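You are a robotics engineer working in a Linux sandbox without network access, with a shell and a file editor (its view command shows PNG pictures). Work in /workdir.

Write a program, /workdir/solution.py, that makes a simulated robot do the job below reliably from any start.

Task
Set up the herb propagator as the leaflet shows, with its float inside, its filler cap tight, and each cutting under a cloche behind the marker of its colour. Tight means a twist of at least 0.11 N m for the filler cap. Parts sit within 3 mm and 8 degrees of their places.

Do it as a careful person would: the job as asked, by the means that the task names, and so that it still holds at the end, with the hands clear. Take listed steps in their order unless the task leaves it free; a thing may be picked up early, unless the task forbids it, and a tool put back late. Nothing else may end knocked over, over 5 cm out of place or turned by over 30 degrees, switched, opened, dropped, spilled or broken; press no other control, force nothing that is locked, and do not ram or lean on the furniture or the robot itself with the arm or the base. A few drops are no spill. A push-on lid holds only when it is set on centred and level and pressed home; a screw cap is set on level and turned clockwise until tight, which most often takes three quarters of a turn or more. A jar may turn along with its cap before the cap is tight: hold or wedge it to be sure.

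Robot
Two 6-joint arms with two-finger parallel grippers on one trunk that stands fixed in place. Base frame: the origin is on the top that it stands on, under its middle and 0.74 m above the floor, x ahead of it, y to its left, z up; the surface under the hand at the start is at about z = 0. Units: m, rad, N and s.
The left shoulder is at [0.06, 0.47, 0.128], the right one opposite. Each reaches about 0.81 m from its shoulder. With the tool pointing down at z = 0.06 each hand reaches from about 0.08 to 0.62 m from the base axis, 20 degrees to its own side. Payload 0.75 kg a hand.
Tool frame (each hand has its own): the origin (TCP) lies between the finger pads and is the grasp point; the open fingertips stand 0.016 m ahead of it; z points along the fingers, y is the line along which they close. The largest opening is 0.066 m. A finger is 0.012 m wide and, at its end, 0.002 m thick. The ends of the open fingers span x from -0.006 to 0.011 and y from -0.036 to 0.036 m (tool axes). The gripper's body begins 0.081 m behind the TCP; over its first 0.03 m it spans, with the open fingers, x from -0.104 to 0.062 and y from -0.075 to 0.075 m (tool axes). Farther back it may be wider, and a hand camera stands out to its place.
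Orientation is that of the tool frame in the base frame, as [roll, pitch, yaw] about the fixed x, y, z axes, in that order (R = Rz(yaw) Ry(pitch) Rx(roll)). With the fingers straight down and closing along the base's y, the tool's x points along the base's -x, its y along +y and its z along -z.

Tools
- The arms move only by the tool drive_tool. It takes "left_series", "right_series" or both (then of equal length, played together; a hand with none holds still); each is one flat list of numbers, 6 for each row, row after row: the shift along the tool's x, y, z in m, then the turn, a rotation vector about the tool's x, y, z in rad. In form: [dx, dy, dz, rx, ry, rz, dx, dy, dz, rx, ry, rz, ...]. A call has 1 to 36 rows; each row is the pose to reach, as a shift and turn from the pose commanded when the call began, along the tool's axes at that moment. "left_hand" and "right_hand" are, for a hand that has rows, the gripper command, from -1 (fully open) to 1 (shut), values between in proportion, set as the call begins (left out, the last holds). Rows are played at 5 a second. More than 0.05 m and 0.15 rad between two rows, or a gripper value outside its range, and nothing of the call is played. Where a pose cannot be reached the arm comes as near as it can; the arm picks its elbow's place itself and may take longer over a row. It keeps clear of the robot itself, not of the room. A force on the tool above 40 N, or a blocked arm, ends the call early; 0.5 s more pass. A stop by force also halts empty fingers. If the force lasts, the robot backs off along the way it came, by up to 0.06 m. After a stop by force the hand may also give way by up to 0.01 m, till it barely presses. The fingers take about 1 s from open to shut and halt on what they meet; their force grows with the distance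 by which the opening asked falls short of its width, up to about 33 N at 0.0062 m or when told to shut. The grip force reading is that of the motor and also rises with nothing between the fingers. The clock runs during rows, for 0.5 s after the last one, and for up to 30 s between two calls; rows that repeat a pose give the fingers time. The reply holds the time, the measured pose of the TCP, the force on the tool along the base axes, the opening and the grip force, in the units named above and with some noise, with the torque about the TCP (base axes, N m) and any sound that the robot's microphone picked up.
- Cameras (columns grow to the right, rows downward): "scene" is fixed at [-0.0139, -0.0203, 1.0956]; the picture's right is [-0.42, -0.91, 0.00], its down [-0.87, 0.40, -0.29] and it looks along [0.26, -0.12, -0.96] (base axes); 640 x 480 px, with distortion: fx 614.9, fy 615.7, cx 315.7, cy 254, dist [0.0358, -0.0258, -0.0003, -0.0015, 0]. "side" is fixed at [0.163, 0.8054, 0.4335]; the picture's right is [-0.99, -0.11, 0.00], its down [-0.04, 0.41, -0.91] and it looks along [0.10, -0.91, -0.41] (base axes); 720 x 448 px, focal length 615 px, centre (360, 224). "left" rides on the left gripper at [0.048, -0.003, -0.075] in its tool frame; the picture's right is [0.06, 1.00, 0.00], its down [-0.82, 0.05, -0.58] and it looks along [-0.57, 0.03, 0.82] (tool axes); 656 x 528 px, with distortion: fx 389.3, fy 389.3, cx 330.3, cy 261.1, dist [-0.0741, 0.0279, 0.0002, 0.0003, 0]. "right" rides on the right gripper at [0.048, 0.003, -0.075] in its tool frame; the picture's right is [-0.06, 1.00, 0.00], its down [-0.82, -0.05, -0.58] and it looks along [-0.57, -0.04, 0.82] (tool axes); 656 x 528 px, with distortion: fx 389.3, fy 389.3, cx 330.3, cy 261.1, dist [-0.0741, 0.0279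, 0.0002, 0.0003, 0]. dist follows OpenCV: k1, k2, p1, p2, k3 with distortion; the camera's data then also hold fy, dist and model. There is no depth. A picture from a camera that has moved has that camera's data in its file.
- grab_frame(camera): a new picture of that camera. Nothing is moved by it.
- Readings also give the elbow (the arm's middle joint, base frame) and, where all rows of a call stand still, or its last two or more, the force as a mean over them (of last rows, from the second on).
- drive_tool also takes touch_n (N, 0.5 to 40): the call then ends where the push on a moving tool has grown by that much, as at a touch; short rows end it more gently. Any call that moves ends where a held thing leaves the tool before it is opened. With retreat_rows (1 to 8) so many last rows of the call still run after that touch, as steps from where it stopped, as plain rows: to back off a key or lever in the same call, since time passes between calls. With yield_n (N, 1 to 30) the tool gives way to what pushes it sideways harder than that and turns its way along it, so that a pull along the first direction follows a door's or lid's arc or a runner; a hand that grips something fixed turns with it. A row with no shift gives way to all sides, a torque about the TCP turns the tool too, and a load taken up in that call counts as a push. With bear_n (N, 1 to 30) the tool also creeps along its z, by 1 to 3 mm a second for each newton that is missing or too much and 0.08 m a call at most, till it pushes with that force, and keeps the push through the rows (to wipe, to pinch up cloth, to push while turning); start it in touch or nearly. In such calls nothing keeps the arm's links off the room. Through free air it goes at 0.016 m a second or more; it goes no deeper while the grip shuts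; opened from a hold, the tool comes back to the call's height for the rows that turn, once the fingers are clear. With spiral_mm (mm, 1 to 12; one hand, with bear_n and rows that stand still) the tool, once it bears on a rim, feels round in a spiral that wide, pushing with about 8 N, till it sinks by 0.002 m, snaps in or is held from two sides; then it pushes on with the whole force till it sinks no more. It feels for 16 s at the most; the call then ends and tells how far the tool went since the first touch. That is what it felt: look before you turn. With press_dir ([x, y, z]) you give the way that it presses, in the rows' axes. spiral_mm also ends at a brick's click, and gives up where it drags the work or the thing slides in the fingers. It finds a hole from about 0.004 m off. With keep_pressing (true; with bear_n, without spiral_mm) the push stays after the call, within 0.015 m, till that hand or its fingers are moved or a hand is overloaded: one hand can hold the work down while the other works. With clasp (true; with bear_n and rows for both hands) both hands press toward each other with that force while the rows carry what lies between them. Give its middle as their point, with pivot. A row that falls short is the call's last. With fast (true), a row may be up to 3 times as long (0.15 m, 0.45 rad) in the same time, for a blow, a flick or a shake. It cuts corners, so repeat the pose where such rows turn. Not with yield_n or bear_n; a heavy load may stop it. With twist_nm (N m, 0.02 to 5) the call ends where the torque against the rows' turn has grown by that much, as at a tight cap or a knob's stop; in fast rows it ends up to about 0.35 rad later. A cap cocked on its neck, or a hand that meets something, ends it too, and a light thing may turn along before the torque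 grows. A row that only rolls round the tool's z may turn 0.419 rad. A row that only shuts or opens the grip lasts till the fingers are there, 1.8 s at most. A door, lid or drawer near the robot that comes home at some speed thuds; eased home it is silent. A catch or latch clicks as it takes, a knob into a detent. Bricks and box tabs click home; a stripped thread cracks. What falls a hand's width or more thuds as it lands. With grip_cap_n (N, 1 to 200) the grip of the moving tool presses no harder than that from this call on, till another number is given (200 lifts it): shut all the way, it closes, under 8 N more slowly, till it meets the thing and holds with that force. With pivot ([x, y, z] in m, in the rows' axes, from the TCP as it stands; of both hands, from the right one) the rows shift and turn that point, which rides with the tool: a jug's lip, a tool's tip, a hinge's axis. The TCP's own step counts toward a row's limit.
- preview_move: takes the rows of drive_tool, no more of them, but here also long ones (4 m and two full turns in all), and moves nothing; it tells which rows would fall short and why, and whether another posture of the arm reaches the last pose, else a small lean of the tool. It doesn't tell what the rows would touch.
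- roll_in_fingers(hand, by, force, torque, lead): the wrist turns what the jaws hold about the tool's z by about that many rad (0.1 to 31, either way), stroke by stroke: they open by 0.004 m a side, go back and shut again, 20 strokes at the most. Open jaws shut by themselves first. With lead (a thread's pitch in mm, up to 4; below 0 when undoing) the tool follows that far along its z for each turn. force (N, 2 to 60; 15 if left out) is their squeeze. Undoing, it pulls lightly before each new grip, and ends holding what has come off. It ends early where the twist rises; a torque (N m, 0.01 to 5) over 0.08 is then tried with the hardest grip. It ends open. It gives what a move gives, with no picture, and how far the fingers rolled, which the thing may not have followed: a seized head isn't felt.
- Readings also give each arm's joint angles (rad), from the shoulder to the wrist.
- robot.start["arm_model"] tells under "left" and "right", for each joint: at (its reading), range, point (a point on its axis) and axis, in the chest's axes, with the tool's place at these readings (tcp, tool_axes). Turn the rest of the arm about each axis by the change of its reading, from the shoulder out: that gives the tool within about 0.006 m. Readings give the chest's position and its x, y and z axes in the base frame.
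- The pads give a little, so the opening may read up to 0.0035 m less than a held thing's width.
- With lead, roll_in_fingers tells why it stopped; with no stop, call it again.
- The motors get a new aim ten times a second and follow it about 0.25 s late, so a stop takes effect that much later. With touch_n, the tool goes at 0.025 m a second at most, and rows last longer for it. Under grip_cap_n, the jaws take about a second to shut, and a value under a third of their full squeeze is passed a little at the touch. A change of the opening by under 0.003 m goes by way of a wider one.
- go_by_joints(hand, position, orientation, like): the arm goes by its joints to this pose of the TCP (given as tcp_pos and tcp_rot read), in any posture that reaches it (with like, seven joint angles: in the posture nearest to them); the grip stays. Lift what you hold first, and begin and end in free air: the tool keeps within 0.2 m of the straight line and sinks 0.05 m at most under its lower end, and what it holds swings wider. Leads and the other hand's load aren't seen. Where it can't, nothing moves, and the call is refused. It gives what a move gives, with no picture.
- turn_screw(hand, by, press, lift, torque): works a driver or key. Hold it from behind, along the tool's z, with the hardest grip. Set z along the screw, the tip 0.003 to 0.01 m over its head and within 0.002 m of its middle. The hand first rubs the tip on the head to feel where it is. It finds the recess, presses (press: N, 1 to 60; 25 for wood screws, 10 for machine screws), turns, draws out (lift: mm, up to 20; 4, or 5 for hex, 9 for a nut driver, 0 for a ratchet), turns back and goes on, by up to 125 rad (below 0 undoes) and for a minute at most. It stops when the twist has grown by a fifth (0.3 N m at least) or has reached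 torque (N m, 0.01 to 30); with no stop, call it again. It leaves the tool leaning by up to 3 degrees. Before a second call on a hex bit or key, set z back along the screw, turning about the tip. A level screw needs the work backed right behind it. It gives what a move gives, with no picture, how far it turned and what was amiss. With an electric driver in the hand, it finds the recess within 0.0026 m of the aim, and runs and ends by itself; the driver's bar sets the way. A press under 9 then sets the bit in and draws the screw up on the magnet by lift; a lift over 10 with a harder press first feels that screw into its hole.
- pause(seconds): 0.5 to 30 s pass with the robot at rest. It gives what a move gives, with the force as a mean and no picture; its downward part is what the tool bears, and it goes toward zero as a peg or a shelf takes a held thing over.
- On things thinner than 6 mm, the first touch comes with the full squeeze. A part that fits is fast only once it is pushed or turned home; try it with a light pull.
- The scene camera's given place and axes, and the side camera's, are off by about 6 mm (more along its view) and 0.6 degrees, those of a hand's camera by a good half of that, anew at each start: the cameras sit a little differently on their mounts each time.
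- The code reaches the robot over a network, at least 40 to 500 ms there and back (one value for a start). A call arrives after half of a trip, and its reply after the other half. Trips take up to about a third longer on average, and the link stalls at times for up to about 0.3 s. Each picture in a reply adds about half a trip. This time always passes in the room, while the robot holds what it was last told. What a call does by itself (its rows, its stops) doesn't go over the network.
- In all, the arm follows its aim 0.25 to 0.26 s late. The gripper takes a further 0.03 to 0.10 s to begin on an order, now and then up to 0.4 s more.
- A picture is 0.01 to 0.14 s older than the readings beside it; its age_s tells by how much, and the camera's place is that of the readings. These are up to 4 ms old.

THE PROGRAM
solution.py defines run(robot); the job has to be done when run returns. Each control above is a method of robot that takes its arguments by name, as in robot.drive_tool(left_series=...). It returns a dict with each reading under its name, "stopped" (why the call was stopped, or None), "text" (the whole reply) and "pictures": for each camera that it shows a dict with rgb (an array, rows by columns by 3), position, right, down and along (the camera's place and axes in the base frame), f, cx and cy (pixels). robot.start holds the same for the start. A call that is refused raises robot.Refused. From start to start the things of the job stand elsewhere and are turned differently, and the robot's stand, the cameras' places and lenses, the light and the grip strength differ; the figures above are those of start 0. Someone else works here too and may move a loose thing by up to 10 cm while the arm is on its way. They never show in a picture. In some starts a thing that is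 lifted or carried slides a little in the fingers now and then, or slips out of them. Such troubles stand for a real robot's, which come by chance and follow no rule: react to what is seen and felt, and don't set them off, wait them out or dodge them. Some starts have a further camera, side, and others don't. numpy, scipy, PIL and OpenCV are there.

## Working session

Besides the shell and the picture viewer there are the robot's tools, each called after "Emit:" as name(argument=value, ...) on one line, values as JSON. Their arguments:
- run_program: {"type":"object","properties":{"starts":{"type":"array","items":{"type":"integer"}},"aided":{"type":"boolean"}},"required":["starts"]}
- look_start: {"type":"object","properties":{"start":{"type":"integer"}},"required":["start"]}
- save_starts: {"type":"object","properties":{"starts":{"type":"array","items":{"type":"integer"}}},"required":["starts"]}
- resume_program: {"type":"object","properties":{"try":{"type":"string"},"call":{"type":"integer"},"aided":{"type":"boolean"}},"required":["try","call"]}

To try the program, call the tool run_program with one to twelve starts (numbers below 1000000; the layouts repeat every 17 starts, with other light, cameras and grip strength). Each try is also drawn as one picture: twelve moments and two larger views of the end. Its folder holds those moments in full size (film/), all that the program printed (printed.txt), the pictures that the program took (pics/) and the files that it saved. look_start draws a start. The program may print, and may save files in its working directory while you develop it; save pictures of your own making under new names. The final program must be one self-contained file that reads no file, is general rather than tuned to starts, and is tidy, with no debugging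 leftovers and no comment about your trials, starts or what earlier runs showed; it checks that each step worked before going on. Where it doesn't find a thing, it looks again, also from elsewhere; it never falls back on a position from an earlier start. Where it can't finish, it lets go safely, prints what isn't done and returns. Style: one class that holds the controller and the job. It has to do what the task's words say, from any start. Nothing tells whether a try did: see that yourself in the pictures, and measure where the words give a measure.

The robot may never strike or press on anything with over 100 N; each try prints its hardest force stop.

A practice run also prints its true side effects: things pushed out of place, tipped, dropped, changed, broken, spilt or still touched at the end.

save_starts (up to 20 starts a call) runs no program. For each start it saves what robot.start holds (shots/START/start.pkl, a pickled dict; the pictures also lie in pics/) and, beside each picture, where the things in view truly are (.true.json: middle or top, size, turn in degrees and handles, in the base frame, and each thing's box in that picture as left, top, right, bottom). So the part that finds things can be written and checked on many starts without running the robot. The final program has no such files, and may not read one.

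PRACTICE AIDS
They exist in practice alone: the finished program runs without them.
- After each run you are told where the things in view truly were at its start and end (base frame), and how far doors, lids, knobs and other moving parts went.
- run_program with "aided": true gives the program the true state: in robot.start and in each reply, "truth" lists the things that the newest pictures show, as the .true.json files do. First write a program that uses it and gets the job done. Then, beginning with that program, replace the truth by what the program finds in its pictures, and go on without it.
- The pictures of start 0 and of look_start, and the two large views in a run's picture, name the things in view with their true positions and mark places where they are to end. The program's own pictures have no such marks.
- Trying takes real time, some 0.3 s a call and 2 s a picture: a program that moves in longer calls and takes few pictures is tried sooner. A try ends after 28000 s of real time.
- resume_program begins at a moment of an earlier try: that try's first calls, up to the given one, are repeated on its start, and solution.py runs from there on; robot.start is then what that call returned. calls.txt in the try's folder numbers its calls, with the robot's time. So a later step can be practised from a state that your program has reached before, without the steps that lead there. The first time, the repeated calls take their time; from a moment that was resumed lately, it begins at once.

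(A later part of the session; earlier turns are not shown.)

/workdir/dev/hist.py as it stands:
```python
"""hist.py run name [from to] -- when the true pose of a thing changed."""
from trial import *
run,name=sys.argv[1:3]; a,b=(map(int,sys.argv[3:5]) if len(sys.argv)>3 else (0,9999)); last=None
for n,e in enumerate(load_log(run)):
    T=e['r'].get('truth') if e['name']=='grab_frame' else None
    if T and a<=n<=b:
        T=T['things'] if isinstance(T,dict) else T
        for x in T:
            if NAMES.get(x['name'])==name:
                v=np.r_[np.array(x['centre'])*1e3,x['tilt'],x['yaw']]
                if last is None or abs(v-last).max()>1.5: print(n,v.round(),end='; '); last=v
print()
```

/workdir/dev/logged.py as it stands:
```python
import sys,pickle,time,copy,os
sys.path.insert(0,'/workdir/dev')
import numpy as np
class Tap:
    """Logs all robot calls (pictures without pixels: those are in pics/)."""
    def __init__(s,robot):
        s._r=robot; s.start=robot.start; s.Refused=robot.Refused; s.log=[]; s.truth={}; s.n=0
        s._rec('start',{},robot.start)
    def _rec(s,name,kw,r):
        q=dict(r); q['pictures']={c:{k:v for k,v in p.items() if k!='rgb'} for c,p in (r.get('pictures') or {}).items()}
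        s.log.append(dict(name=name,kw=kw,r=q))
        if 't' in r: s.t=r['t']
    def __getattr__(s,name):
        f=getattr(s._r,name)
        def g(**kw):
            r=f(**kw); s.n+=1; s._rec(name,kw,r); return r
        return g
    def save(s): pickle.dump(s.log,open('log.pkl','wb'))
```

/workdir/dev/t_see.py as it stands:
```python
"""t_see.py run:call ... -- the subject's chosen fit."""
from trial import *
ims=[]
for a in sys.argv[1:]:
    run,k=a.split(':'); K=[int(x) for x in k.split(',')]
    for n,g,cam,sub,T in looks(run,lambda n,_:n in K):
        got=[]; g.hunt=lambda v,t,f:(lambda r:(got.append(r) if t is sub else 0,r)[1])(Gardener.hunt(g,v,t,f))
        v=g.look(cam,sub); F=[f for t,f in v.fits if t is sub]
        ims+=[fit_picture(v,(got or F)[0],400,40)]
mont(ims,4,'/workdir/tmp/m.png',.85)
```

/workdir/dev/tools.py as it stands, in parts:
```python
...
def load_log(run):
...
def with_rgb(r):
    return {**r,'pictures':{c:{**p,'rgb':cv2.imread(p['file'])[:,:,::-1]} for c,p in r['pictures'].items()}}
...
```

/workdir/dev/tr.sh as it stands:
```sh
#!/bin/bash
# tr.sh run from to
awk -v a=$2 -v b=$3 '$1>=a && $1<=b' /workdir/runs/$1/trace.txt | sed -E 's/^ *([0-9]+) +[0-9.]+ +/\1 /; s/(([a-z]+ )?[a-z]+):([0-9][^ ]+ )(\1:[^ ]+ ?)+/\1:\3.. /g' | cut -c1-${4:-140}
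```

```bash
cd /workdir && cat src/c_vision.py
```

```text
# ---------------------------------------------------------------- pictures

def bleached(colour, glare):
    """Adds to the map of a colour the patches of glare that border on it."""
    patches = cv2.connectedComponents(np.uint8(glare > 0))[1]
    border = np.bincount(patches.ravel(), cv2.dilate(np.uint8(colour > 0.8), None).ravel())
    return np.maximum(colour, 0.7 * glare * (border > 0.01 * np.bincount(patches.ravel()))[patches])


def likeness(rgb, paint):
    """How much each pixel looks like a paint rather than like the wooden table."""
    r, g, b = np.moveaxis(rgb, -1, 0)
    low, top = np.minimum(np.minimum(r, g), b), np.maximum(np.maximum(r, g), b) + 8
    glare = ramp(g / max(g.max(), 220), 0.9, 0.96)
    if paint == "glare":
        return glare
    if paint == "sheen":
        return ramp(top / max(top.max(), 228), 0.88, 0.94) * ramp(low / top, 0.35, 0.5)
    if paint == "white":
        return low / 255 * ramp(low / top, 0.35, 0.8)
    if paint in ("glass", "paper"):
        return ramp((r - b) / top, 0.55, 0.05) * ramp(top, 35, 80) * ramp((g - r) / top, 0.22, 0.1)
    if paint == "black":
        return ramp(np.log(top), 5.4, 3.9) * ramp((r - b) / top, 0.55, 0.12) * ramp((g - r) / top, 0.25, 0.08)
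    if paint == "red":
        return ramp((r - g) / top, 0.28, 0.55) * ramp((g - b) / top, 0.28, 0.14)
    if paint == "blue":
        return ramp((b - r) / top, 0.1, 0.4) * ramp((b - g) / top, 0.0, 0.12)
    if paint == "yellow":
        return bleached(ramp((2 * g - b - r) / top, 0.1, 0.35) * ramp((g - r) / top, 0.08, 0.01), glare)
    if paint == "orange":
        orange = ramp((r - b) / top, 0.45, 0.75) * ramp((g - b) / top, 0.1, 0.2) * ramp((r - g) / top, 0.1, 0.4)
        return bleached(orange, ramp(r / max(r.max(), 220), 0.92, 0.97) * ramp((r - b) / top, 0.12, 0.22))
    if paint == "green":
        return ramp((g - r) / top, -0.06, 0.14) * ramp((b - g) / top, 0.12, 0.02)
    if paint == "leaf":
        return ramp((g - r) / top, -0.06, 0.06) * ramp((g - b) / top, 0.05, 0.2) * (1 - glare)
    if paint == "warm":
        return np.clip(5 * (r - g) / top, -0.7, 0.7) + (b / 255) ** 3
    if paint == "bright":
        return np.log(top) / 1.5
    if paint == "rim":
        return likeness(rgb, "green") + np.log(top) / 1.5
    return np.zeros_like(r)


def view_of(picture):
    axes = Rotation.from_matrix(np.c_[picture["right"], picture["down"], picture["along"]])
    return Record(rgb=cv2.GaussianBlur(np.asarray(picture["rgb"], np.float32), (0, 0), 0.7), maps={},
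                  size=np.array(np.shape(picture["rgb"])[1::-1]), f=picture["f"],
                  focal=np.array([picture["f"], picture.get("fy", picture["f"])]),
                  centre=np.array([picture["cx"], picture["cy"]]) - 0.5,
                  lens=picture.get("dist", np.zeros(5)),
                  pose=from_twist(np.r_[picture["position"], axes.as_rotvec()]))


def paint_map(view, paint):
    if paint not in view.maps:
        view.maps[paint] = likeness(view.rgb, paint).astype(np.float32)
    return view.maps[paint]


def spots_of(points):
    return points[..., :2] / np.maximum(points[..., 2:], 1e-3)


def pixels(view, spots):
    x, y = spots[..., 0], spots[..., 1]
    k1, k2, p1, p2, k3 = view.lens
    square = np.minimum(x * x + y * y, 2.0)
    gain = 1 + square * (k1 + square * (k2 + square * k3))
    skew = np.clip(2 * (p1 * y + p2 * x), -0.1, 0.1)
    bent = np.stack([x * (gain + skew) + p2 * square, y * (gain + skew) + p1 * square], -1)
    return bent * view.focal + view.centre


def sample(image, at):
    return cv2.remap(image, at.astype(np.float32), None, cv2.INTER_LINEAR, borderMode=cv2.BORDER_REPLICATE)


def in_frame(view, at, margin=3):
    return ((at > margin) & (at < view.size - 1 - margin)).all(-1)


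def uncovered(view, bodies, paints):
    """A picture that is 0 where the bodies' solids of these paints show, and 1 elsewhere."""
    mask = np.ones(view.size[::-1], np.uint8)
    for shape, pose in bodies:
        for solid in (solid for solid in shape.solids if solid.paint in paints):
            points = carry(pose, solid.skin)
            points = points[points[:, 2] > 0.01]
            if len(points) > 3:
                cv2.fillConvexPoly(mask, cv2.convexHull(pixels(view, spots_of(points)).astype(np.int32)), 0)
    mask[[0, -1]] = mask[:, [0, -1]] = 0
    return cv2.erode(mask, np.ones((5, 5), np.uint8)).astype(np.float32)


def visible_edges(view, shape, pose, others):
    """The points of a shape's contour at which the picture should change from one paint to another."""
    points, tangents = joined([contour(solid, invert(pose)[:3, 3]) for solid in shape.solids])
    seen, tangents = carry(pose, points), tangents @ pose[:3, :3].T
    spots = spots_of(seen)
    along = tangents[:, :2] - spots * tangents[:, 2:]
    normals = unit(along[:, ::-1] * [1, -1])

    def sides(bodies, chosen):
        nudge = normals[chosen] * 0.2 / view.f
        found = cast(bodies, np.r_[spots[chosen] - nudge, spots[chosen] + nudge])
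        return [column.reshape(2, -1) for column in found]

    def shows(chosen, depth, paint):
        return ((paint[0] != paint[1]) & ~np.isin(paint, ("blind", "leaf", "soft", "flank")).any(0)
                & (depth.min(0) > seen[chosen, 2] - 4 * MM))

    chosen = np.flatnonzero((seen[:, 2] > 0.02) & (norm(along, axis=1) > 0.25))
    depth, paint = sides([(shape, pose)], chosen)
    keep = shows(chosen, depth, paint)
    whole = max(keep.sum(), 1)
    keep &= in_frame(view, pixels(view, spots[chosen]))
    chosen, depth, paint = chosen[keep], depth[:, keep], paint[:, keep]
    other_depth, other_paint = sides(others, chosen)
    other_paint[(other_paint == "blind") & (other_depth > seen[chosen, 2] + 0.02)] = ""
    other_paint[other_paint == "rim"] = "green"
    other_depth += 2 * MM
    depth, paint = np.minimum(depth, other_depth), np.where(other_depth < depth, other_paint, paint)
    paint[(paint == "white") & (paint[::-1] == "glass")] = "warm"
    keep = shows(chosen, depth, paint)
    chosen = chosen[keep]
    return Record(points=points[chosen], spots=spots[chosen], normals=normals[chosen], paints=paint[:, keep],
                  exposed=len(chosen) / whole)


def sidedness(view, edges, at):
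    """For each edge, how much more the pixels in its row of `at` look like its first side than its second."""
    signs = {paint: (edges.paints[0] == paint) * 1.0 - (edges.paints[1] == paint) for paint in np.unique(edges.paints)}
    return sum(sign[:, None] * sample(paint_map(view, paint), at) for paint, sign in signs.items())


def slide_edges(view, edges, pose, reach):
    """Shifts a pose by up to `reach` pixels so as to set most edges on a fitting change of colour."""
    seen = carry(pose, edges.points)
    steps = np.linspace(-reach, reach, min(2 * int(reach) + 1, 35))
    shifts = np.array(list(itertools.product(steps, steps)))
    votes = 0
    for across in np.array([1.2, 1.5 + reach / 12]) / view.f:
        first, second = [sidedness(view, edges, pixels(view, spots_of(seen) + edges.normals * side)[:, None] + shifts)
                         for side in (-across, across)]
        votes = votes + np.clip(first - second, -0.1, 0.3).mean(0)
    votes *= 1 - 0.15 * (shifts ** 2).sum(1) / reach ** 2
    return votes.max(), shift(*shifts[votes.argmax()] * seen[:, 2].mean() / view.f) @ pose


def find_edges(view, edges, reach):
    """How many pixels along its normal each edge shows in the picture, and whether it does."""
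    steps = np.arange(-reach - 3.0, reach + 4)
    at = pixels(view, edges.spots[:, None] + edges.normals[:, None] * steps[:, None] / view.f)
    fitting = sidedness(view, edges, at)
    contrast = (fitting[:, :-6] + fitting[:, 1:-5] - fitting[:, 5:-1] - fitting[:, 6:]) / 2
    colours = sample(view.rgb, at)
    slope = norm(colours[:, 3:-1] - colours[:, 1:-3], axis=2)
    before, here, after, steps = slope[:, :-2], slope[:, 1:-1], slope[:, 2:], steps[3:-3]
    wooden = np.isin(edges.paints, ("wood", "bright")).any(0)[:, None]
    contrast = np.maximum(contrast, wooden * 0.2 * ramp(here, 10, 30))
    score = np.minimum(contrast, 0.6) * np.sqrt(np.minimum(here, 60))
    faintest = np.where((edges.paints == "yellow").any(0), 10, 4)[:, None]
    score *= (here >= before) & (here > after) & (here > faintest) & (contrast > 0.06)
    score *= np.exp(-0.5 * (steps / (0.7 * reach + 0.5)) ** 2)
    best = np.arange(len(score)), score.argmax(1)
    bend = np.minimum(before[best] - 2 * here[best] + after[best], -1e-6)
    return steps[best[1]] + 0.5 * (before[best] - after[best]) / bend, score[best] > 0


def veiled(view, shape, edges):
    """Which edges of a shape are hidden by glare on its glass, by its own leaves or by the sheen on its top."""
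    def beside(paint, gap):
        at = pixels(view, edges.spots[:, None] + edges.normals[:, None] * np.c_[[-gap, gap]] / view.f)
        return sample(paint_map(view, paint), at)

    paints = {solid.paint for solid in shape.solids}
    if "glass" in paints:
        return beside("glare", 1.5).min(1) > 0.9
    if paints <= set(STATIONS):
        return (beside("sheen", 2.5).max(1) > 0.5) & (edges.points[:, 2] > shape.skin[:, 2].max() - 0.1 * MM)
    return beside("leaf" if "leaf" in paints else "", 1.5).max(1) > 0.5


def snap_outline(view, shape, pose, expected, prior, others, reach):
    """Moves a shape from a pose before the camera until its edges lie on the picture's nearby ones."""
    for span in [span for span in (16, 10, 6, 4) if span <= reach] + [3, 3]:
        edges = visible_edges(view, shape, pose, others)
        if len(edges.points) < 12:
            return None
        (offset, found), hidden = find_edges(view, edges, span), veiled(view, shape, edges)
        found &= ~hidden
        target = (edges.spots * edges.normals).sum(1) + offset / view.f
        for scale in np.array([2, 2, 1, 1]) * max(span / 5, 0.7):
            seen = carry(pose, edges.points)
            level = (spots_of(seen) * edges.normals).sum(1)
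            miss = (target - level) * view.f
            pull = (np.c_[edges.normals, -level] / seen[:, 2:] * view.f) @ pose[:3, :3]
            slopes = np.c_[pull, np.cross(edges.points, pull)]
            weight = found / (1 + (miss / scale) ** 2) ** 2 / (2 * scale) ** 2
            information = slopes.T @ (slopes * weight[:, None])
            push = slopes.T @ (weight * miss) - prior @ between(expected, pose)
            pose = pose @ from_twist(np.linalg.solve(information + prior, push))
    change = between(expected, pose)
    matched = found & (np.abs(miss) < max(1.2, 0.5 * MM * view.f / seen[:, 2].mean()))
    return Record(pose=pose, information=information, evidence=(information + prior) @ change, edges=edges,
                  surprise=change @ prior @ change, matched=matched, share=matched.mean() / (1 - 0.7 * hidden.mean()))


def fit_outline(view, shape, expected, spread, others, guess=None):
    """Fits a shape that is expected at a pose with a covariance; None if too little of it is in sight."""
    reaches = [4]
    if guess is None:
        middle = carry(expected, shape.middle)
        lever, scale = adjoint(invert(shift(*middle)) @ expected), view.f / max(middle[2], 0.06)
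        variances = np.diag(lever @ spread @ lever.T)
        slack, swing = scale * np.sqrt([9 * variances[:2].max(), 4 * variances[3:].max() * shape.radius ** 2])
        guess, edges = expected, visible_edges(view, shape, expected, others)
        if len(edges.points) < 12:
            return None
        if slack > 3:
            spin = 2 * np.sqrt(spread[5, 5])
            count = min(int(spin * shape.radius * scale / 3), 7)
            poses = [expected @ shift(*shape.middle) @ turn("z", spin * i / max(count, 1)) @ shift(*-shape.middle)
                     for i in range(-count, count + 1)]
            guess = max((slide_edges(view, edges, pose, min(slack, 70)) for pose in poses), key=first_of)[1]
        if swing > 2:
            reaches.append(4 + swing)
    fits = [snap_outline(view, shape, guess, expected, np.linalg.inv(spread), others, reach) for reach in reaches]
    return max(filter(None, fits), key=lambda fit: fit.share - 0.005 * fit.surprise, default=None)


def fit_noise(view, fit, flaw):
    """The covariance that blur, glare and flaws of the model leave in a fitted pose."""
    middle = fit.edges.points.mean(0)
    sight = middle - invert(fit.pose)[:3, 3]
    size = 2 * norm(fit.edges.points - middle, axis=1).mean()
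    flaw = (0.3 * norm(sight) / view.f + flaw) / fit.share ** 2
    noise = np.diag(np.repeat([flaw, flaw / size + 0.001], 3) ** 2)
    noise[:3, :3] += np.outer(sight, sight) * (flaw / size) ** 2
    lever = adjoint(shift(*middle))
    return lever @ noise @ lever.T


def match_silhouettes(view, thing, poses, free, slack):
    """Slides the thing's silhouette over the picture by up to `slack`, for poses that share a line of sight.

    Returns, for each pose, how well the silhouette fits at best and the spot where its middle then is.
    """
    middle = carry(poses[0], thing.shape.middle)
    half = 30 if thing.kind in ("deck", "marker", "float") else 16
    pitch = 1.15 * thing.shape.radius * norm(middle) / middle[2] ** 2 / half
    play = int(slack / middle[2] / pitch) + 1
    steps = np.arange(-half - play, half + play + 1) * pitch
    grid = np.stack(np.meshgrid(steps, steps), -1) + spots_of(middle)
    at = pixels(view, grid)
    clear = np.float32(sample(free, at) > 0.5)

    def slide(image, stencil):
        return cv2.matchTemplate(image * clear, stencil, cv2.TM_CCORR)

    patches = {paint: cv2.GaussianBlur(sample(paint_map(view, paint), at), (0, 0), 0.8) for paint in thing.paints}
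    results = []
    for pose in poses:
        drawn = cast([(thing.shape, pose)], grid[play:-play, play:-play].reshape(-1, 2))[1].reshape(2 * half + 1, -1)
        window = cv2.dilate(np.float32(drawn != ""), np.ones((13, 13)))
        area, score = slide(clear, window) + 1e-3, 0
        for paint, weight in thing.paints.items():
            stencil = cv2.GaussianBlur(np.float32((drawn == paint) | (drawn == "soft")), (0, 0), 0.8)
            shown, mean = np.maximum(slide(clear, stencil), 0), slide(patches[paint], window) / area
            spread = np.maximum(slide(clear, stencil ** 2) - shown ** 2 / area, 0.5)
            scatter = np.maximum(slide(patches[paint] ** 2, window) - area * mean ** 2, 0.1)
            common = slide(patches[paint], stencil) - shown * mean
            score = score + (weight * common / np.sqrt(spread * scatter) * ramp(common / spread, 0, 0.25)
                             * ramp(shown / (stencil.sum() + 1e-3), 0.1, 0.8) ** 0.5)
        row, column = np.unravel_index(score.argmax(), score.shape)
        results.append((score[row, column], grid[row + half, column + half]))
    return results


def likely_spots(view, camera, thing, free):
    """The spots of the picture at which the thing's main paint gathers over the table."""
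    pitch, height = 4 * MM, carry(thing.rests[0].pose, thing.shape.middle)[2]
    xs, ys = np.meshgrid(np.arange(-0.06, 0.72, pitch), np.arange(-0.72, 0.72, pitch), indexing="ij")
    seen = carry(invert(camera), np.stack([xs, ys, np.full(xs.shape, height)], -1))
    spots = spots_of(seen)
    at = pixels(view, spots)
    clear = sample(free, at) * (seen[..., 2] > 0.05).astype(np.float32)
    paint = sample(paint_map(view, next(iter(thing.paints))), at) * clear
    size = (0.15 if thing.kind in ("marker", "float") else 0.3) * thing.shape.radius / pitch
    window = (2 * int(4 * size) + 1,) * 2
    ground = cv2.blur(paint, window) / np.maximum(cv2.blur(clear, window), 1e-3)
    heat = cv2.GaussianBlur(paint - ground * clear, (0, 0), size)
    found, least = [], max(0.05, 0.3 * heat.max())
    while len(found) < 6 and heat.max() > least:
        peak = np.unravel_index(heat.argmax(), heat.shape)
        found.append(spots[peak])
        heat[np.hypot(xs - xs[peak], ys - ys[peak]) < thing.shape.radius] = 0
    return found


def on_level(camera, spot, height):
    """Where the line of sight through a spot reaches a height."""
    ray = camera[:3, :3] @ np.r_[spot, 1]
    return camera[:3, 3] + ray * (height - camera[2, 3]) / min(ray[2], -0.05)


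def looseness(thing, pose, shifts, turns):
    """The covariance of a thing's pose that may shift along the room's axes and turn about its middle."""
    lever = adjoint(invert(pose) @ shift(*carry(pose, thing.shape.middle)))
    if thing.round:
        lever[5] = 0
    spreads = np.r_[np.broadcast_to(shifts, 3), np.broadcast_to(turns, 3)]
    return lever @ np.diag(spreads ** 2) @ lever.T + 1e-10 * np.eye(6)


def recognise(view, camera, thing, others, spots=None, floor=0.0):
    """Searches the picture for a thing in any of the ways that it may lie on a floor; gives the best find or None."""
    hiding = {"blind", "paper", *thing.paints}
    if thing.kind in ("pot", "cap", "cloche"):
        hiding = hiding - {"white"} if floor else hiding | {"green", "white"}
    if thing.colour == "yellow" and not floor:
        hiding |= {"white", "glass"}
    if thing.kind == "float":
        hiding = {"paper", "red", "yellow"}
    camera, free = shift(z=-floor) @ camera, uncovered(view, others, hiding)
    guesses = []
    for spot, rest in itertools.product(spots or likely_spots(view, camera, thing, free), thing.rests):
        height = carry(rest.pose, thing.shape.middle)[2]
        if camera[2, 3] < height + 0.02:
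            continue
        poses = [turn("z", yaw * DEG) @ rest.pose for yaw in rest.yaws]
        place = invert(camera) @ shift(*on_level(camera, spot, height)[:2])
        matches = match_silhouettes(view, thing, [place @ pose for pose in poses], free, 0.6 * thing.shape.radius)
        guesses += [Record(score=score - rest.rarity, pose=shift(*on_level(camera, best, height)[:2]) @ pose, rest=rest)
                    for (score, best), pose in sorted(zip(matches, poses), key=lambda match: -match[0][0])[:3]]
    finds, crisp = [], 0.6 if floor else min(thing.crisp, view.crisp)
    for guess in sorted(guesses, key=lambda guess: -guess.score)[:max(5, 2 * len(thing.rests))]:
        if guess.score > 0.45:
            doubt = looseness(thing, guess.pose, [0.05 * thing.shape.radius] * 2 + [6 * MM],
                              np.hypot([guess.rest.wobble] * 2 + [0.1], 0.02))
            fit = fit_outline(view, thing.shape, invert(camera) @ guess.pose, doubt, others)
            if fit and fit.share > crisp and fit.edges.exposed > 0.3 and fit.surprise < 60:
                guess.score += 0.5 * fit.share - 0.005 * fit.surprise
                guess.pose, guess.fitted = shift(z=floor) @ guess.pose, fit.pose
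                finds.append(guess)
    return max(finds, key=lambda find: find.score, default=None)
```

```bash
cd /workdir && ls runs | tail -9; dev/tr.sh 033_start133 668 720 170; cd dev && python hist.py 033_start133 marker | tail -8
```

```text
032_start108
033_start128
033_start129
033_start131
033_start133
033_start135
033_start139
033_start142
033_start147
668 step r z72.5 miss [0.0 -0.5 -0.7] 0.3 F [-1.1 -0.7 1.4] w48.0 g0
669 step r z67.8 miss [-0.1 -0.2 -0.3] 0.4 F [0.6 -0.5 1.8] w48.0 g0
670 step r z62.0 miss [-1.0 0.8 -1.3] 0.4 F [0.3 -0.7 1.0] w48.0 g0
671 step r z58.3 miss [-0.3 0.2 -0.4] 0.6 F [-0.7 -0.5 1.0] w48.0 g0
671 advance left -0.4
672 fingers 0.0 -> 37.0 g16
673 step r z87.3 miss [0.5 -0.5 -0.2] 0.4 F [0.7 0.4 -2.0] w37.0 g16
674 look#143 right  blue marker:1.00/s0/e0.77 chg[0.2 0.2 0.1] tilt1.0 ERR[-2.6 -0.9 -0.9]1
675 ! drive_tool stopped in row 16 (right hand): the held thing left the tool; the commanded pose is now the measured one ['heard: thud'] 
677 TROUBLE Setback: the right arm's move was cut short (stopped in row 16 (right hand): the held thing left the tool).
677 == SNAP put the red marker in cpu 143
680 travel r [281 -196 268] w65.7
681 look#144 right  deck:0.91/s1/e0.30
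682 travel r [282 -161 152] w65.7
683 look#145 right  blue marker:0.84/s5/e0.88 .. chg[0.4 -2.1 6.7] tilt89.4 ERR[0.0 -1.5 -5.7]12
683 TROUBLE Setback: no hand can bring the blue marker to its place.
683 == SNAP put the red marker in cpu 153
686 travel r [303 -137 159] w65.7
687 look#146 right  blue marker:0.54/s1/e0.88 .. chg[-2.4 -0.9 0.7] tilt79.2 ERR[-1.7 -2.4 -3.9]2
687 TROUBLE Setback: no hand can bring the blue marker to its place.
687 == SNAP put the red marker in cpu 162
690 travel r [280 -245 129] w65.7
691 look#147 right  blue marker:0.65/s0/e0.78 .. chg[0.4 3.1 0.2] tilt77.2 ERR[-1.3 0.8 -3.8]0
692 travel r [321 -166 160] w65.7
693 look#148 right  deck:0.96/s1/e0.30 blue marker:0.51/s1/e0.86 .. chg[-0.3 -1.9 3.2] tilt78.5 ERR[-1.5 -1.3 -0.6]2
694 travel r [302 -178 161] w65.7
695 look#149 right  deck:0.91/s0/e0.16 blue marker:0.63/s0/e0.86 .. chg[0.2 -0.3 -0.6] tilt76.5 ERR[-1.3 -1.6 -1.3]-0
696 travel r [281 -163 162] w65.7
697 look#150 right  blue marker:0.86/s1/e0.89 .. chg[-1.7 -0.2 -7.5] tilt90.0 ERR[1.3 -1.4 -8.5]13
698 travel r [298 -552 247] w65.7
699 look#151 scene  deck:0.91/s1/e0.79
700 travel r [219 -185 123] w65.7
701 look#152 right  blue marker:0.67/s2/e0.87 .. chg[-0.3 1.7 5.8] tilt89.3 ERR[1.2 -1.9 -6.6]12
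701 TROUBLE Setback: no hand can bring the blue marker to its place.
701 == SNAP put the red marker in cpu 193
705 travel r [315 -246 130] w65.7
706 look#153 right  blue marker:0.45/s2/e0.83X .. chg[-3.7 1.7 2.2] tilt77.0 ERR[-1.0 -0.0 -3.0]-0
706 TROUBLE Setback: no hand can bring the blue marker to its place.
706 == SNAP put the red marker in cpu 199
709 travel r [300 -135 162] w65.7
710 look#154 right  blue marker:0.63/s0/e0.88 .. chg[-1.9 -4.3 3.0] tilt80.4 ERR[-1.1 -3.2 -7.5]3
711 travel r [311 -179 155] w65.7
712 look#155 right  deck:0.98/s1/e0.28 blue marker:0.47/s0/e0.84 .. chg[-0.1 1.6 6.0] tilt76.9 ERR[-0.7 -1.4 -1.6]-0
713 travel r [284 -169 160] w65.7
714 look#156 right  blue marker:0.67/s0/e0.84 .. chg[-1.6 0.5 -6.2] tilt86.3 ERR[1.4 -1.0 -7.7]9
715 travel r [219 -183 127] w65.7
716 look#157 right  blue marker:0.75/s1/e0.86 .. chg[-0.1 -0.1 1.0] tilt85.9 ERR[1.3 -1.1 -6.6]9
716 TROUBLE Setback: no hand can bring the blue marker to its place.
716 == SNAP put the red marker in cpu 222
719 travel r [326 -153 158] w65.7
720 look#158 right  blue marker:0.55/s1/e0.81 .. chg[-4.0 0.2 2.7] tilt78.1 ERR[-0.7 -1.1 -2.3]1
720 TROUBLE Setback: no hand can bring the blue marker to its place.
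720 == SNAP put the red marker in cpu 229
```

```bash
cd /workdir/dev && python t_see.py 033_start133:681,683,691,700; cat hist.py; cat t_mark.py; python hist.py 033_start133 "blue marker" | tail -5
```

```text
"""hist.py run name [from to] -- when the true pose of a thing changed."""
from trial import *
run,name=sys.argv[1:3]; a,b=(map(int,sys.argv[3:5]) if len(sys.argv)>3 else (0,9999)); last=None
for n,e in enumerate(load_log(run)):
    T=e['r'].get('truth') if e['name']=='grab_frame' else None
    if T and a<=n<=b:
        T=T['things'] if isinstance(T,dict) else T
        for x in T:
            if NAMES.get(x['name'])==name:
                v=np.r_[np.array(x['centre'])*1e3,x['tilt'],x['yaw']]
                if last is None or abs(v-last).max()>1.5: print(n,v.round(),end='; '); last=v
print()
"""t_mark.py -- plans for the markers with the propagator at many poses; and for a dropped marker."""
from t_plan import *
def built(n,x,y,yaw):
    g=world(n); g.assume(g.trough,None,shift(x,y)@turn('z',yaw*DEG),MM,.01)
    for kind in ORDER[:-1]:
        for t in g.all_of(kind):
            s,seats=g.seats(t); g.assume(t,s,seats[-1][0],MM,.01); t.installed=t.found=True
    g.tray=g.fixtures[-2][1]; g.face_markers()
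    return g
def one(a):
    g=built(*a[:4]); t0=time.time()
    if len(a)>4:
        for t in g.all_of('marker'):
            s,seats=g.seats(t); g.assume(t,s,seats[0][0],MM,.01); t.installed=True
        t=g.all_of('marker')[a[4]]; t.installed=False; g.assume(t,None,shift(.3,-.3)@turn('z',a[3]*5*DEG)@t.rests[1].pose,MM,.01)
    out=simulate(g)
    return f'{a} {time.time()-t0:.0f}s '+' '.join(out).replace('mar:',' ')
if __name__=='__main__':
    with mp.Pool(2) as p:
        for x in p.imap(one,eval(sys.argv[1])): print(x,flush=True)
5 [ 237. -299.   34.    0.  -92.]; 674 [ 238. -300.   64.    0.  -93.]; 681 [ 303. -156.   18.   77.  -22.]; Traceback (most recent call last):
  File "/workdir/dev/t_see.py", line 9, in <module>
    ims+=[fit_picture(v,(got or F)[0],400,40)]
                        ~~~~~~~~~~^^^
IndexError: list index out of range
```

View /workdir/tmp/m.png

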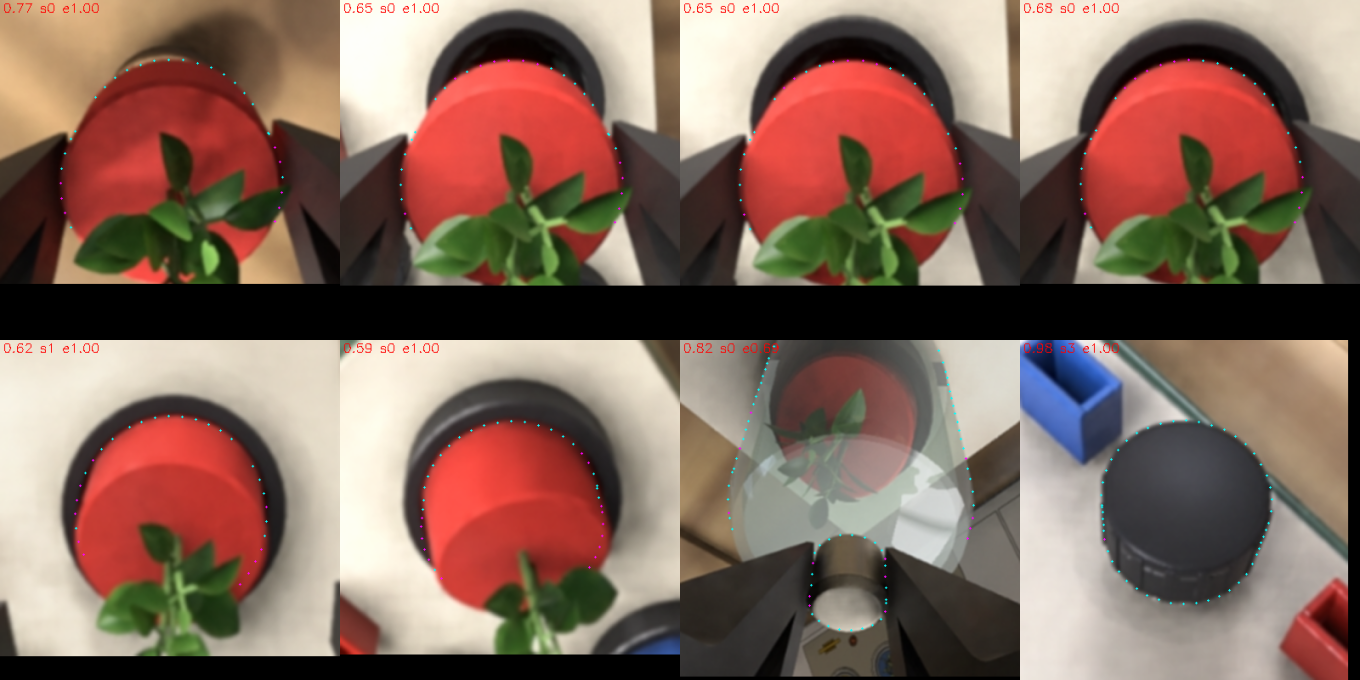

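```bash
cd /workdir/dev && cat t_see.py; ls ../runs/033_start133/pics | sed -n 145,156p; python - <<'EOF'
from PIL import Image
import glob
fs=sorted(glob.glob('/workdir/runs/033_start133/pics/*.png'))
fs=[f for f in fs if int(f.split('/')[-1].split('_')[0]) in (144,145,147,152)]
print(fs)
im=Image.new('RGB',(1312,1056))
for i,f in enumerate(fs[:4]): im.paste(Image.open(f),(i%2*656,i//2*528))
im.save('/workdir/tmp/m.png')
EOF
```

```text
"""t_see.py run:call ... -- the subject's chosen fit."""
from trial import *
ims=[]
for a in sys.argv[1:]:
    run,k=a.split(':'); K=[int(x) for x in k.split(',')]
    for n,g,cam,sub,T in looks(run,lambda n,_:n in K):
        got=[]; g.hunt=lambda v,t,f:(lambda r:(got.append(r) if t is sub else 0,r)[1])(Gardener.hunt(g,v,t,f))
        v=g.look(cam,sub); F=[f for t,f in v.fits if t is sub]
        ims+=[fit_picture(v,(got or F)[0],400,40)]
mont(ims,4,'/workdir/tmp/m.png',.85)
328_right.json
328_right.png
331_right.json
331_right.png
338_right.json
338_right.png
353_right.json
353_right.png
356_right.json
356_right.png
358_right.json
358_right.png
[]
```

View /workdir/tmp/m.png

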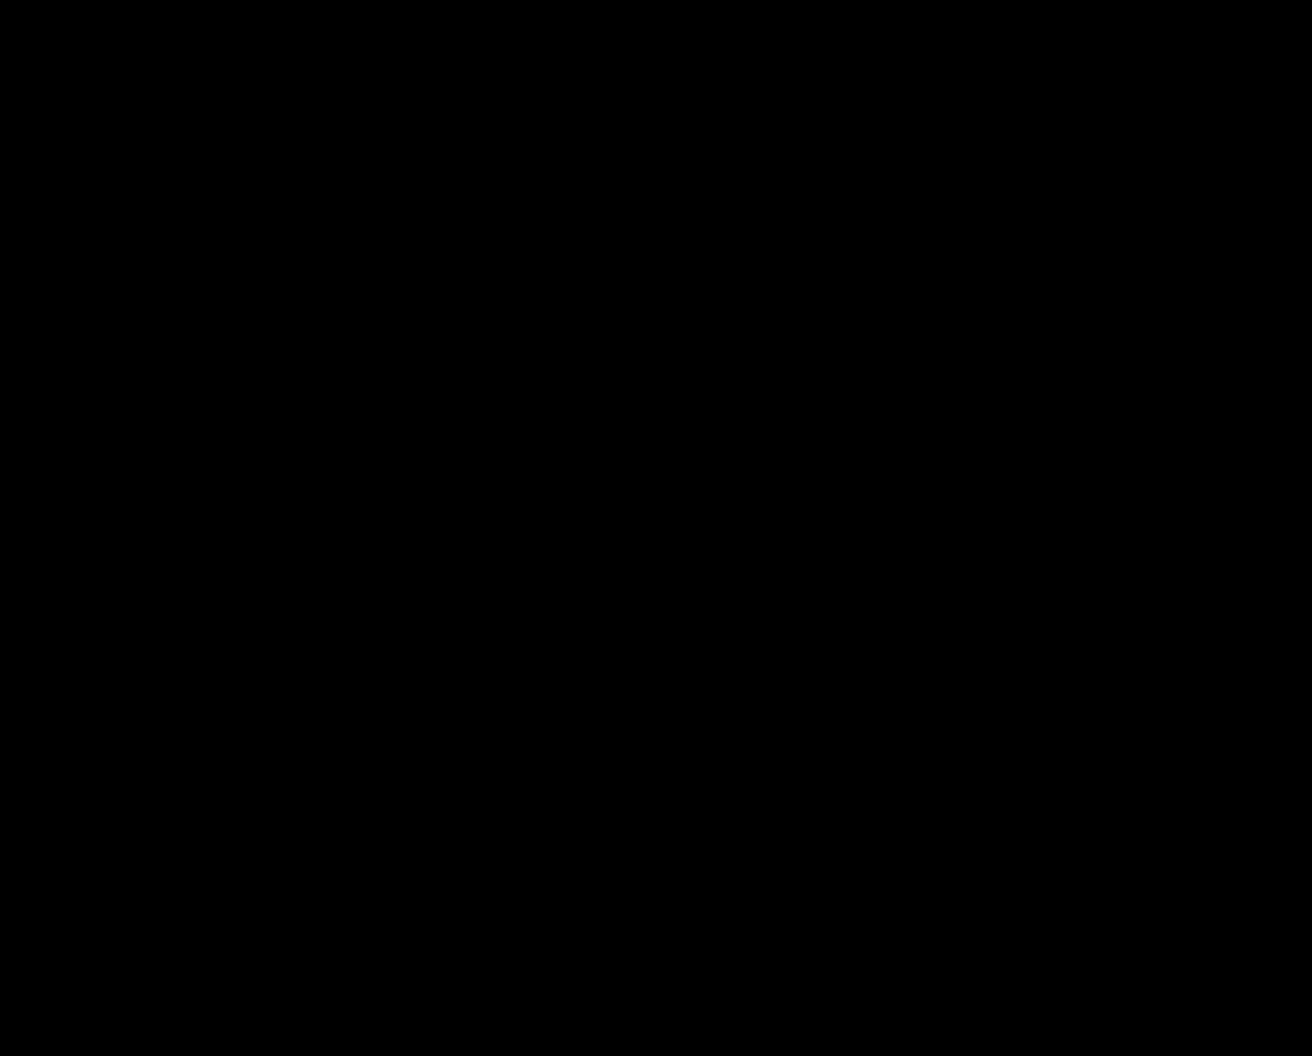

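```bash
cd /workdir/dev && cat > pics.py <<'EOF'
"""pics.py run c1 c2 ... -- montage of the pictures of these calls."""
from PIL import Image
import glob,sys
fs=[(glob.glob(f'/workdir/runs/{sys.argv[1]}/pics/{int(c):03d}_*.png') or [None])[0] for c in sys.argv[2:]]
fs=[f for f in fs if f]; n=min(len(fs),3); W,H=460,370
im=Image.new('RGB',(n*W,(len(fs)+n-1)//n*H))
for i,f in enumerate(fs): im.paste(Image.open(f).resize((W,H)),(i%n*W,i//n*H))
im.save('/workdir/tmp/m.png'); print([f.split('/')[-1] for f in fs])
EOF
python pics.py 033_start133 681 683 700
```

```text
['700_left.png']
```

View /workdir/tmp/m.png

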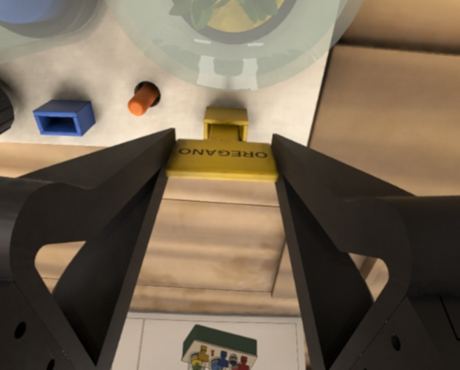

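```bash
cd /workdir/dev && cat > pics.py <<'EOF'
"""pics.py run c1 c2 ... -- montage of the pictures of these calls."""
from trial import *
from PIL import Image
L=load_log(sys.argv[1]); ims=[]
for c in sys.argv[2:]:
    r=with_rgb(L[int(c)]['r']); ims+=[Image.fromarray(np.uint8(p['rgb'])) for p in r['pictures'].values()]
n=min(len(ims),3); W,H=460,370
im=Image.new('RGB',(n*W,(len(ims)+n-1)//n*H))
for i,f in enumerate(ims): im.paste(f.resize((W,H)),(i%n*W,i//n*H))
im.save('/workdir/tmp/m.png')
EOF
python pics.py 033_start133 681 683 701
```

```text
(no output)
```

View /workdir/tmp/m.png

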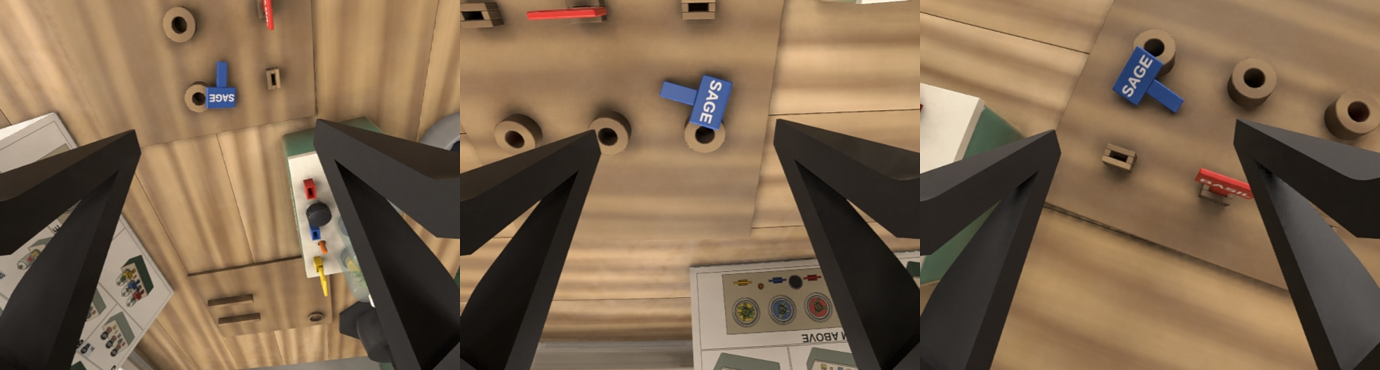

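```bash
cd /workdir/runs && for d in 02[0-9]_* 03[0-9]_*; do [ -f $d/resumed ] && continue; [ -f $d/trace.txt ] || continue; python3 - "$d" <<'EOF'
import sys,re
d=sys.argv[1]; L=open(d+'/trace.txt').read().split('\n'); last=''; out=[]
for i,l in enumerate(L):
    if ' PLAN ' in l: last=' '.join(l.split()[3:5])
    if 'TROUBLE' in l and ('left the tool' in l or 'slipped out' in l or 'swung' in l): out.append(l.split()[0]+':'+last+('(sw)' if 'swung' in l else ''))
end=[l for l in L if 'Not done' in l or 'is set up' in l]
n=sum('Setback' in l for l in L)
if out: print(d,int(d.split('start')[1])%17,out[:6],'setb',n,'OK' if end and 'set up' in end[-1] else 'FAIL')
EOF
done; ls -d 02[0-9]_* 03[0-9]_* | while read d; do [ -f $d/resumed ] || echo $d; done | wc -l
```

```text
020_start11 11 ['96:float left', '153:float left'] setb 8 OK
021_start15 15 ['95:deck left'] setb 2 OK
025_start32 15 ['156:cap left', '332:pot right'] setb 4 OK
025_start56 5 ['342:pot right'] setb 14 OK
026_start103 1 ['518:cloche left'] setb 1 OK
026_start104 2 ['428:red cutting'] setb 1 OK
026_start113 11 ['118:float left'] setb 12 OK
027_start108 6 ['483:blue cutting(sw)'] setb 40 FAIL
027_start113 11 ['81:float left', '111:float left', '173:float left', '194:float left'] setb 11 FAIL
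027_start120 1 ['505:cloche left'] setb 1 OK
028_start110 8 ['540:red cutting(sw)'] setb 9 OK
028_start113 11 ['92:float left'] setb 30 FAIL
028_start114 12 ['83:deck left', '139:cap left'] setb 5 OK
028_start115 13 ['662:yellow marker'] setb 1 OK
033_start131 12 ['69:float left'] setb 30 FAIL
033_start133 14 ['677:blue marker'] setb 30 FAIL
033_start135 16 ['52:float left'] setb 3 OK
033_start147 11 ['61:float left', '84:float left', '523:float left(sw)'] setb 25 OK
51
```

```bash
cd /workdir && for x in 020_start11:96 020_start11:153 026_start113:118 027_start113:81 027_start113:111 027_start113:173 027_start113:194 028_start113:92 033_start147:61 033_start147:84 033_start131:69 033_start135:52 026_start103:518 027_start120:505 026_start104:428; do r=${x%:*}; c=${x#*:}; echo "== $x"; dev/tr.sh $r $((c-22)) $c 150 | grep -E "PLAN" | tail -1;  dev/tr.sh $r $((c-5)) $((c-1)) 130 | tail -4; done
```

```text
== 020_start11:96
81 PLAN float left (0, 40, 0) 2.9 seat [172 414 47]
92 step l z85.3 miss [0.4 0.2 -0.0] 0.2 F [2.2 0.6 1.2] w17.3 g0
92 advance left 0.3
93 fingers 0.0 -> 6.4 g23
94 ! drive_tool stopped in row 3 (left hand): the held thing left the tool; the commanded pose is now the measured one [] 
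== 020_start11:153
148 step l z38.6 miss [-0.3 -0.0 -1.0] 0.5 F [0.0 0.2 1.8] w6.7 g22
149 step l z33.3 miss [-0.6 -0.4 -0.8] 0.5 F [0.6 0.2 2.2] w6.7 g22
150 step l z27.6 miss [-0.2 0.2 -1.3] 0.5 F [0.1 0.5 1.1] w7.0 g0
151 ! drive_tool stopped in row 1 (left hand): the held thing left the tool; the commanded pose is now the measured one [] 
== 026_start113:118
99 PLAN float left (0, 40, 0) 4.0 seat [170 414 48]
114 step l z85.1 miss [0.8 0.1 0.2] 0.3 F [2.8 1.0 3.2] w17.4 g0
114 advance left 0.5
115 fingers 0.0 -> 7.1 g20
116 ! drive_tool stopped in row 3 (left hand): the held thing left the tool; the commanded pose is now the measured one [] 
== 027_start113:81
67 PLAN float left (0, 30, 0) 1.3 seat [171 414 47]
78 step l z87.3 miss [1.4 -0.2 -0.2] 0.3 F [4.2 0.4 1.2] w17.5 g0
79 step l z86.0 miss [0.9 -1.1 0.4] 0.6 F [5.1 0.1 1.7] w17.1 g0
79 advance left 0.4
80 fingers 0.0 -> 6.7 g19
== 027_start113:111
96 PLAN float left (0, 40, 0) 2.9 seat [172 414 46]
107 step l z84.2 miss [0.9 -0.9 -0.0] 0.3 F [3.2 0.3 -0.8] w17.5 g0
107 advance left 0.0
108 fingers 0.0 -> 6.8 g20
109 ! drive_tool stopped in row 2 (left hand): the held thing left the tool; the commanded pose is now the measured one [] 
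== 027_start113:173
161 PLAN float left (0, -60, 0) 1.2 seat [384 571 9]
168 advance left 22.6
168 TROUBLE Setback: the fingers met something on their way to the float.
168 == SNAP put the float in cpu 68
171 ! drive_tool stopped in row 3 (left hand): the held thing left the tool; the commanded pose is now the measured one [] 
== 027_start113:194
181 PLAN float left (0, -60, 0) 2.8 seat [386 573 16]
189 advance left 22.5
189 TROUBLE Setback: the fingers met something on their way to the float.
189 == SNAP put the float in cpu 70
192 ! drive_tool stopped in row 3 (left hand): the held thing left the tool; the commanded pose is now the measured one [] 
== 028_start113:92
75 PLAN float left (0, 30, 0) 1.3 seat [171 415 47]
88 step l z86.2 miss [1.2 -0.6 0.3] 0.5 F [3.2 -0.7 3.0] w17.3 g0
88 advance left 0.5
89 fingers 0.0 -> 6.5 g19
90 ! drive_tool stopped in row 3 (left hand): the held thing left the tool; the commanded pose is now the measured one [] 
== 033_start147:61
39 PLAN float left (0, 30, 0) 1.3 seat [174 414 46]
56 fingers 0.0 -> 6.7 g21
57 step l z108.8 miss [-2.6 1.7 -5.9] 1.1 F [-2.3 -0.5 -18.7] w6.7 g22
58 look#17 left  float:0.33/s0/e0.42X .. chg[1.9 -1.1 0.4] tilt2.5 ERR[-1.5 2.5 22.5]1
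59 ! drive_tool stopped in row 1 (left hand): the held thing left the tool; the commanded pose is now the measured one [] 
== 033_start147:84
67 PLAN float left (0, 30, 0) 1.4 seat [173 413 44]
79 fingers 0.0 -> 6.6 g21
80 step l z104.3 miss [-5.2 2.1 -7.6] 1.5 F [-1.4 0.5 -19.6] w7.1 g22
81 look#22 left  float:0.42/s0/e0.42X .. chg[1.9 -1.1 -0.3] tilt1.0 ERR[-0.9 -0.0 8.9]-3
82 ! drive_tool stopped in row 3 (left hand): the held thing left the tool; the commanded pose is now the measured one [] 
== 033_start131:69
49 PLAN float left (0, 0, 0) 0.0 seat [236 367 46]
65 step l z114.3 miss [-0.9 1.4 -1.2] 0.4 F [0.5 0.5 -1.9] w6.9 g23
66 look#23 left  deck:0.98/s0/e0.22 float:0.89/s1/e0.91 chg[0.7 -0.4 0.2] tilt0.2 ERR[1.6 1.4 -1.5]-1
67 ! drive_tool stopped in row 11 (left hand): the held thing left the tool; the commanded pose is now the measured one ['heard: t
68 ! go_by_joints None ['heard: thud'] 
== 033_start135:52
34 PLAN float left (0, 0, 0) 0.0 seat [224 411 46]
47 fingers 0.0 -> 6.7 g21
48 step l z114.1 miss [-0.2 -0.6 -1.2] 0.3 F [0.8 -0.5 -0.8] w6.7 g21
49 look#16 left  deck:0.99/s0/e0.19 float:0.86/s1/e0.85 chg[0.4 -0.2 -0.1] tilt0.5 ERR[-6.0 1.0 -2.1]0
50 ! drive_tool stopped in row 11 (left hand): the held thing left the tool; the commanded pose is now the measured one ['heard: t
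== 026_start103:518
499 PLAN cloche left (0, 0, 0) 0.0 seat [192 272 50]
513 fingers 0.0 -> 15.3 g16
514 step l z125.8 miss [-0.5 -0.7 -1.5] 0.7 F [0.8 0.3 -2.3] w15.3 g16
515 look#109 left  cloche:0.81/s0/e0.79 chg[-0.1 0.3 -0.3] tilt0.6 ERR[-4.5 0.3 -1.6]-0
516 ! drive_tool stopped in row 8 (left hand): the held thing left the tool; the commanded pose is now the measured one [] 
== 027_start120:505
484 PLAN cloche left (0, 0, 0) 0.0 seat [192 271 50]
500 fingers 0.0 -> 15.2 g16
501 step l z129.6 miss [0.0 -0.3 1.3] 0.2 F [-0.2 -0.3 -2.0] w15.7 g0
502 look#107 left  cloche:0.13/s0/e0.73X .. chg[0.0 -0.0 0.0] tilt0.1 ERR[-4.3 1.7 30.8]0
503 ! drive_tool stopped in row 1 (left hand): the held thing left the tool; the commanded pose is now the measured one [] 
== 026_start104:428
410 PLAN red cutting right (0, 30, 0) 2.0 seat [329 -255 47]
423 fingers 0.0 -> 37.2 g16
424 step r z81.1 miss [-0.5 -0.4 -0.9] 0.1 F [1.0 -0.5 -2.4] w37.2 g16
425 look#93 right  red cutting:0.90/s0/e1.00 chg[0.0 -0.0 -0.2] tilt0.2 ERR[1.6 0.2 -0.1]0
426 ! drive_tool stopped in row 12 (right hand): the held thing left the tool; the commanded pose is now the measured one ['heard:
```

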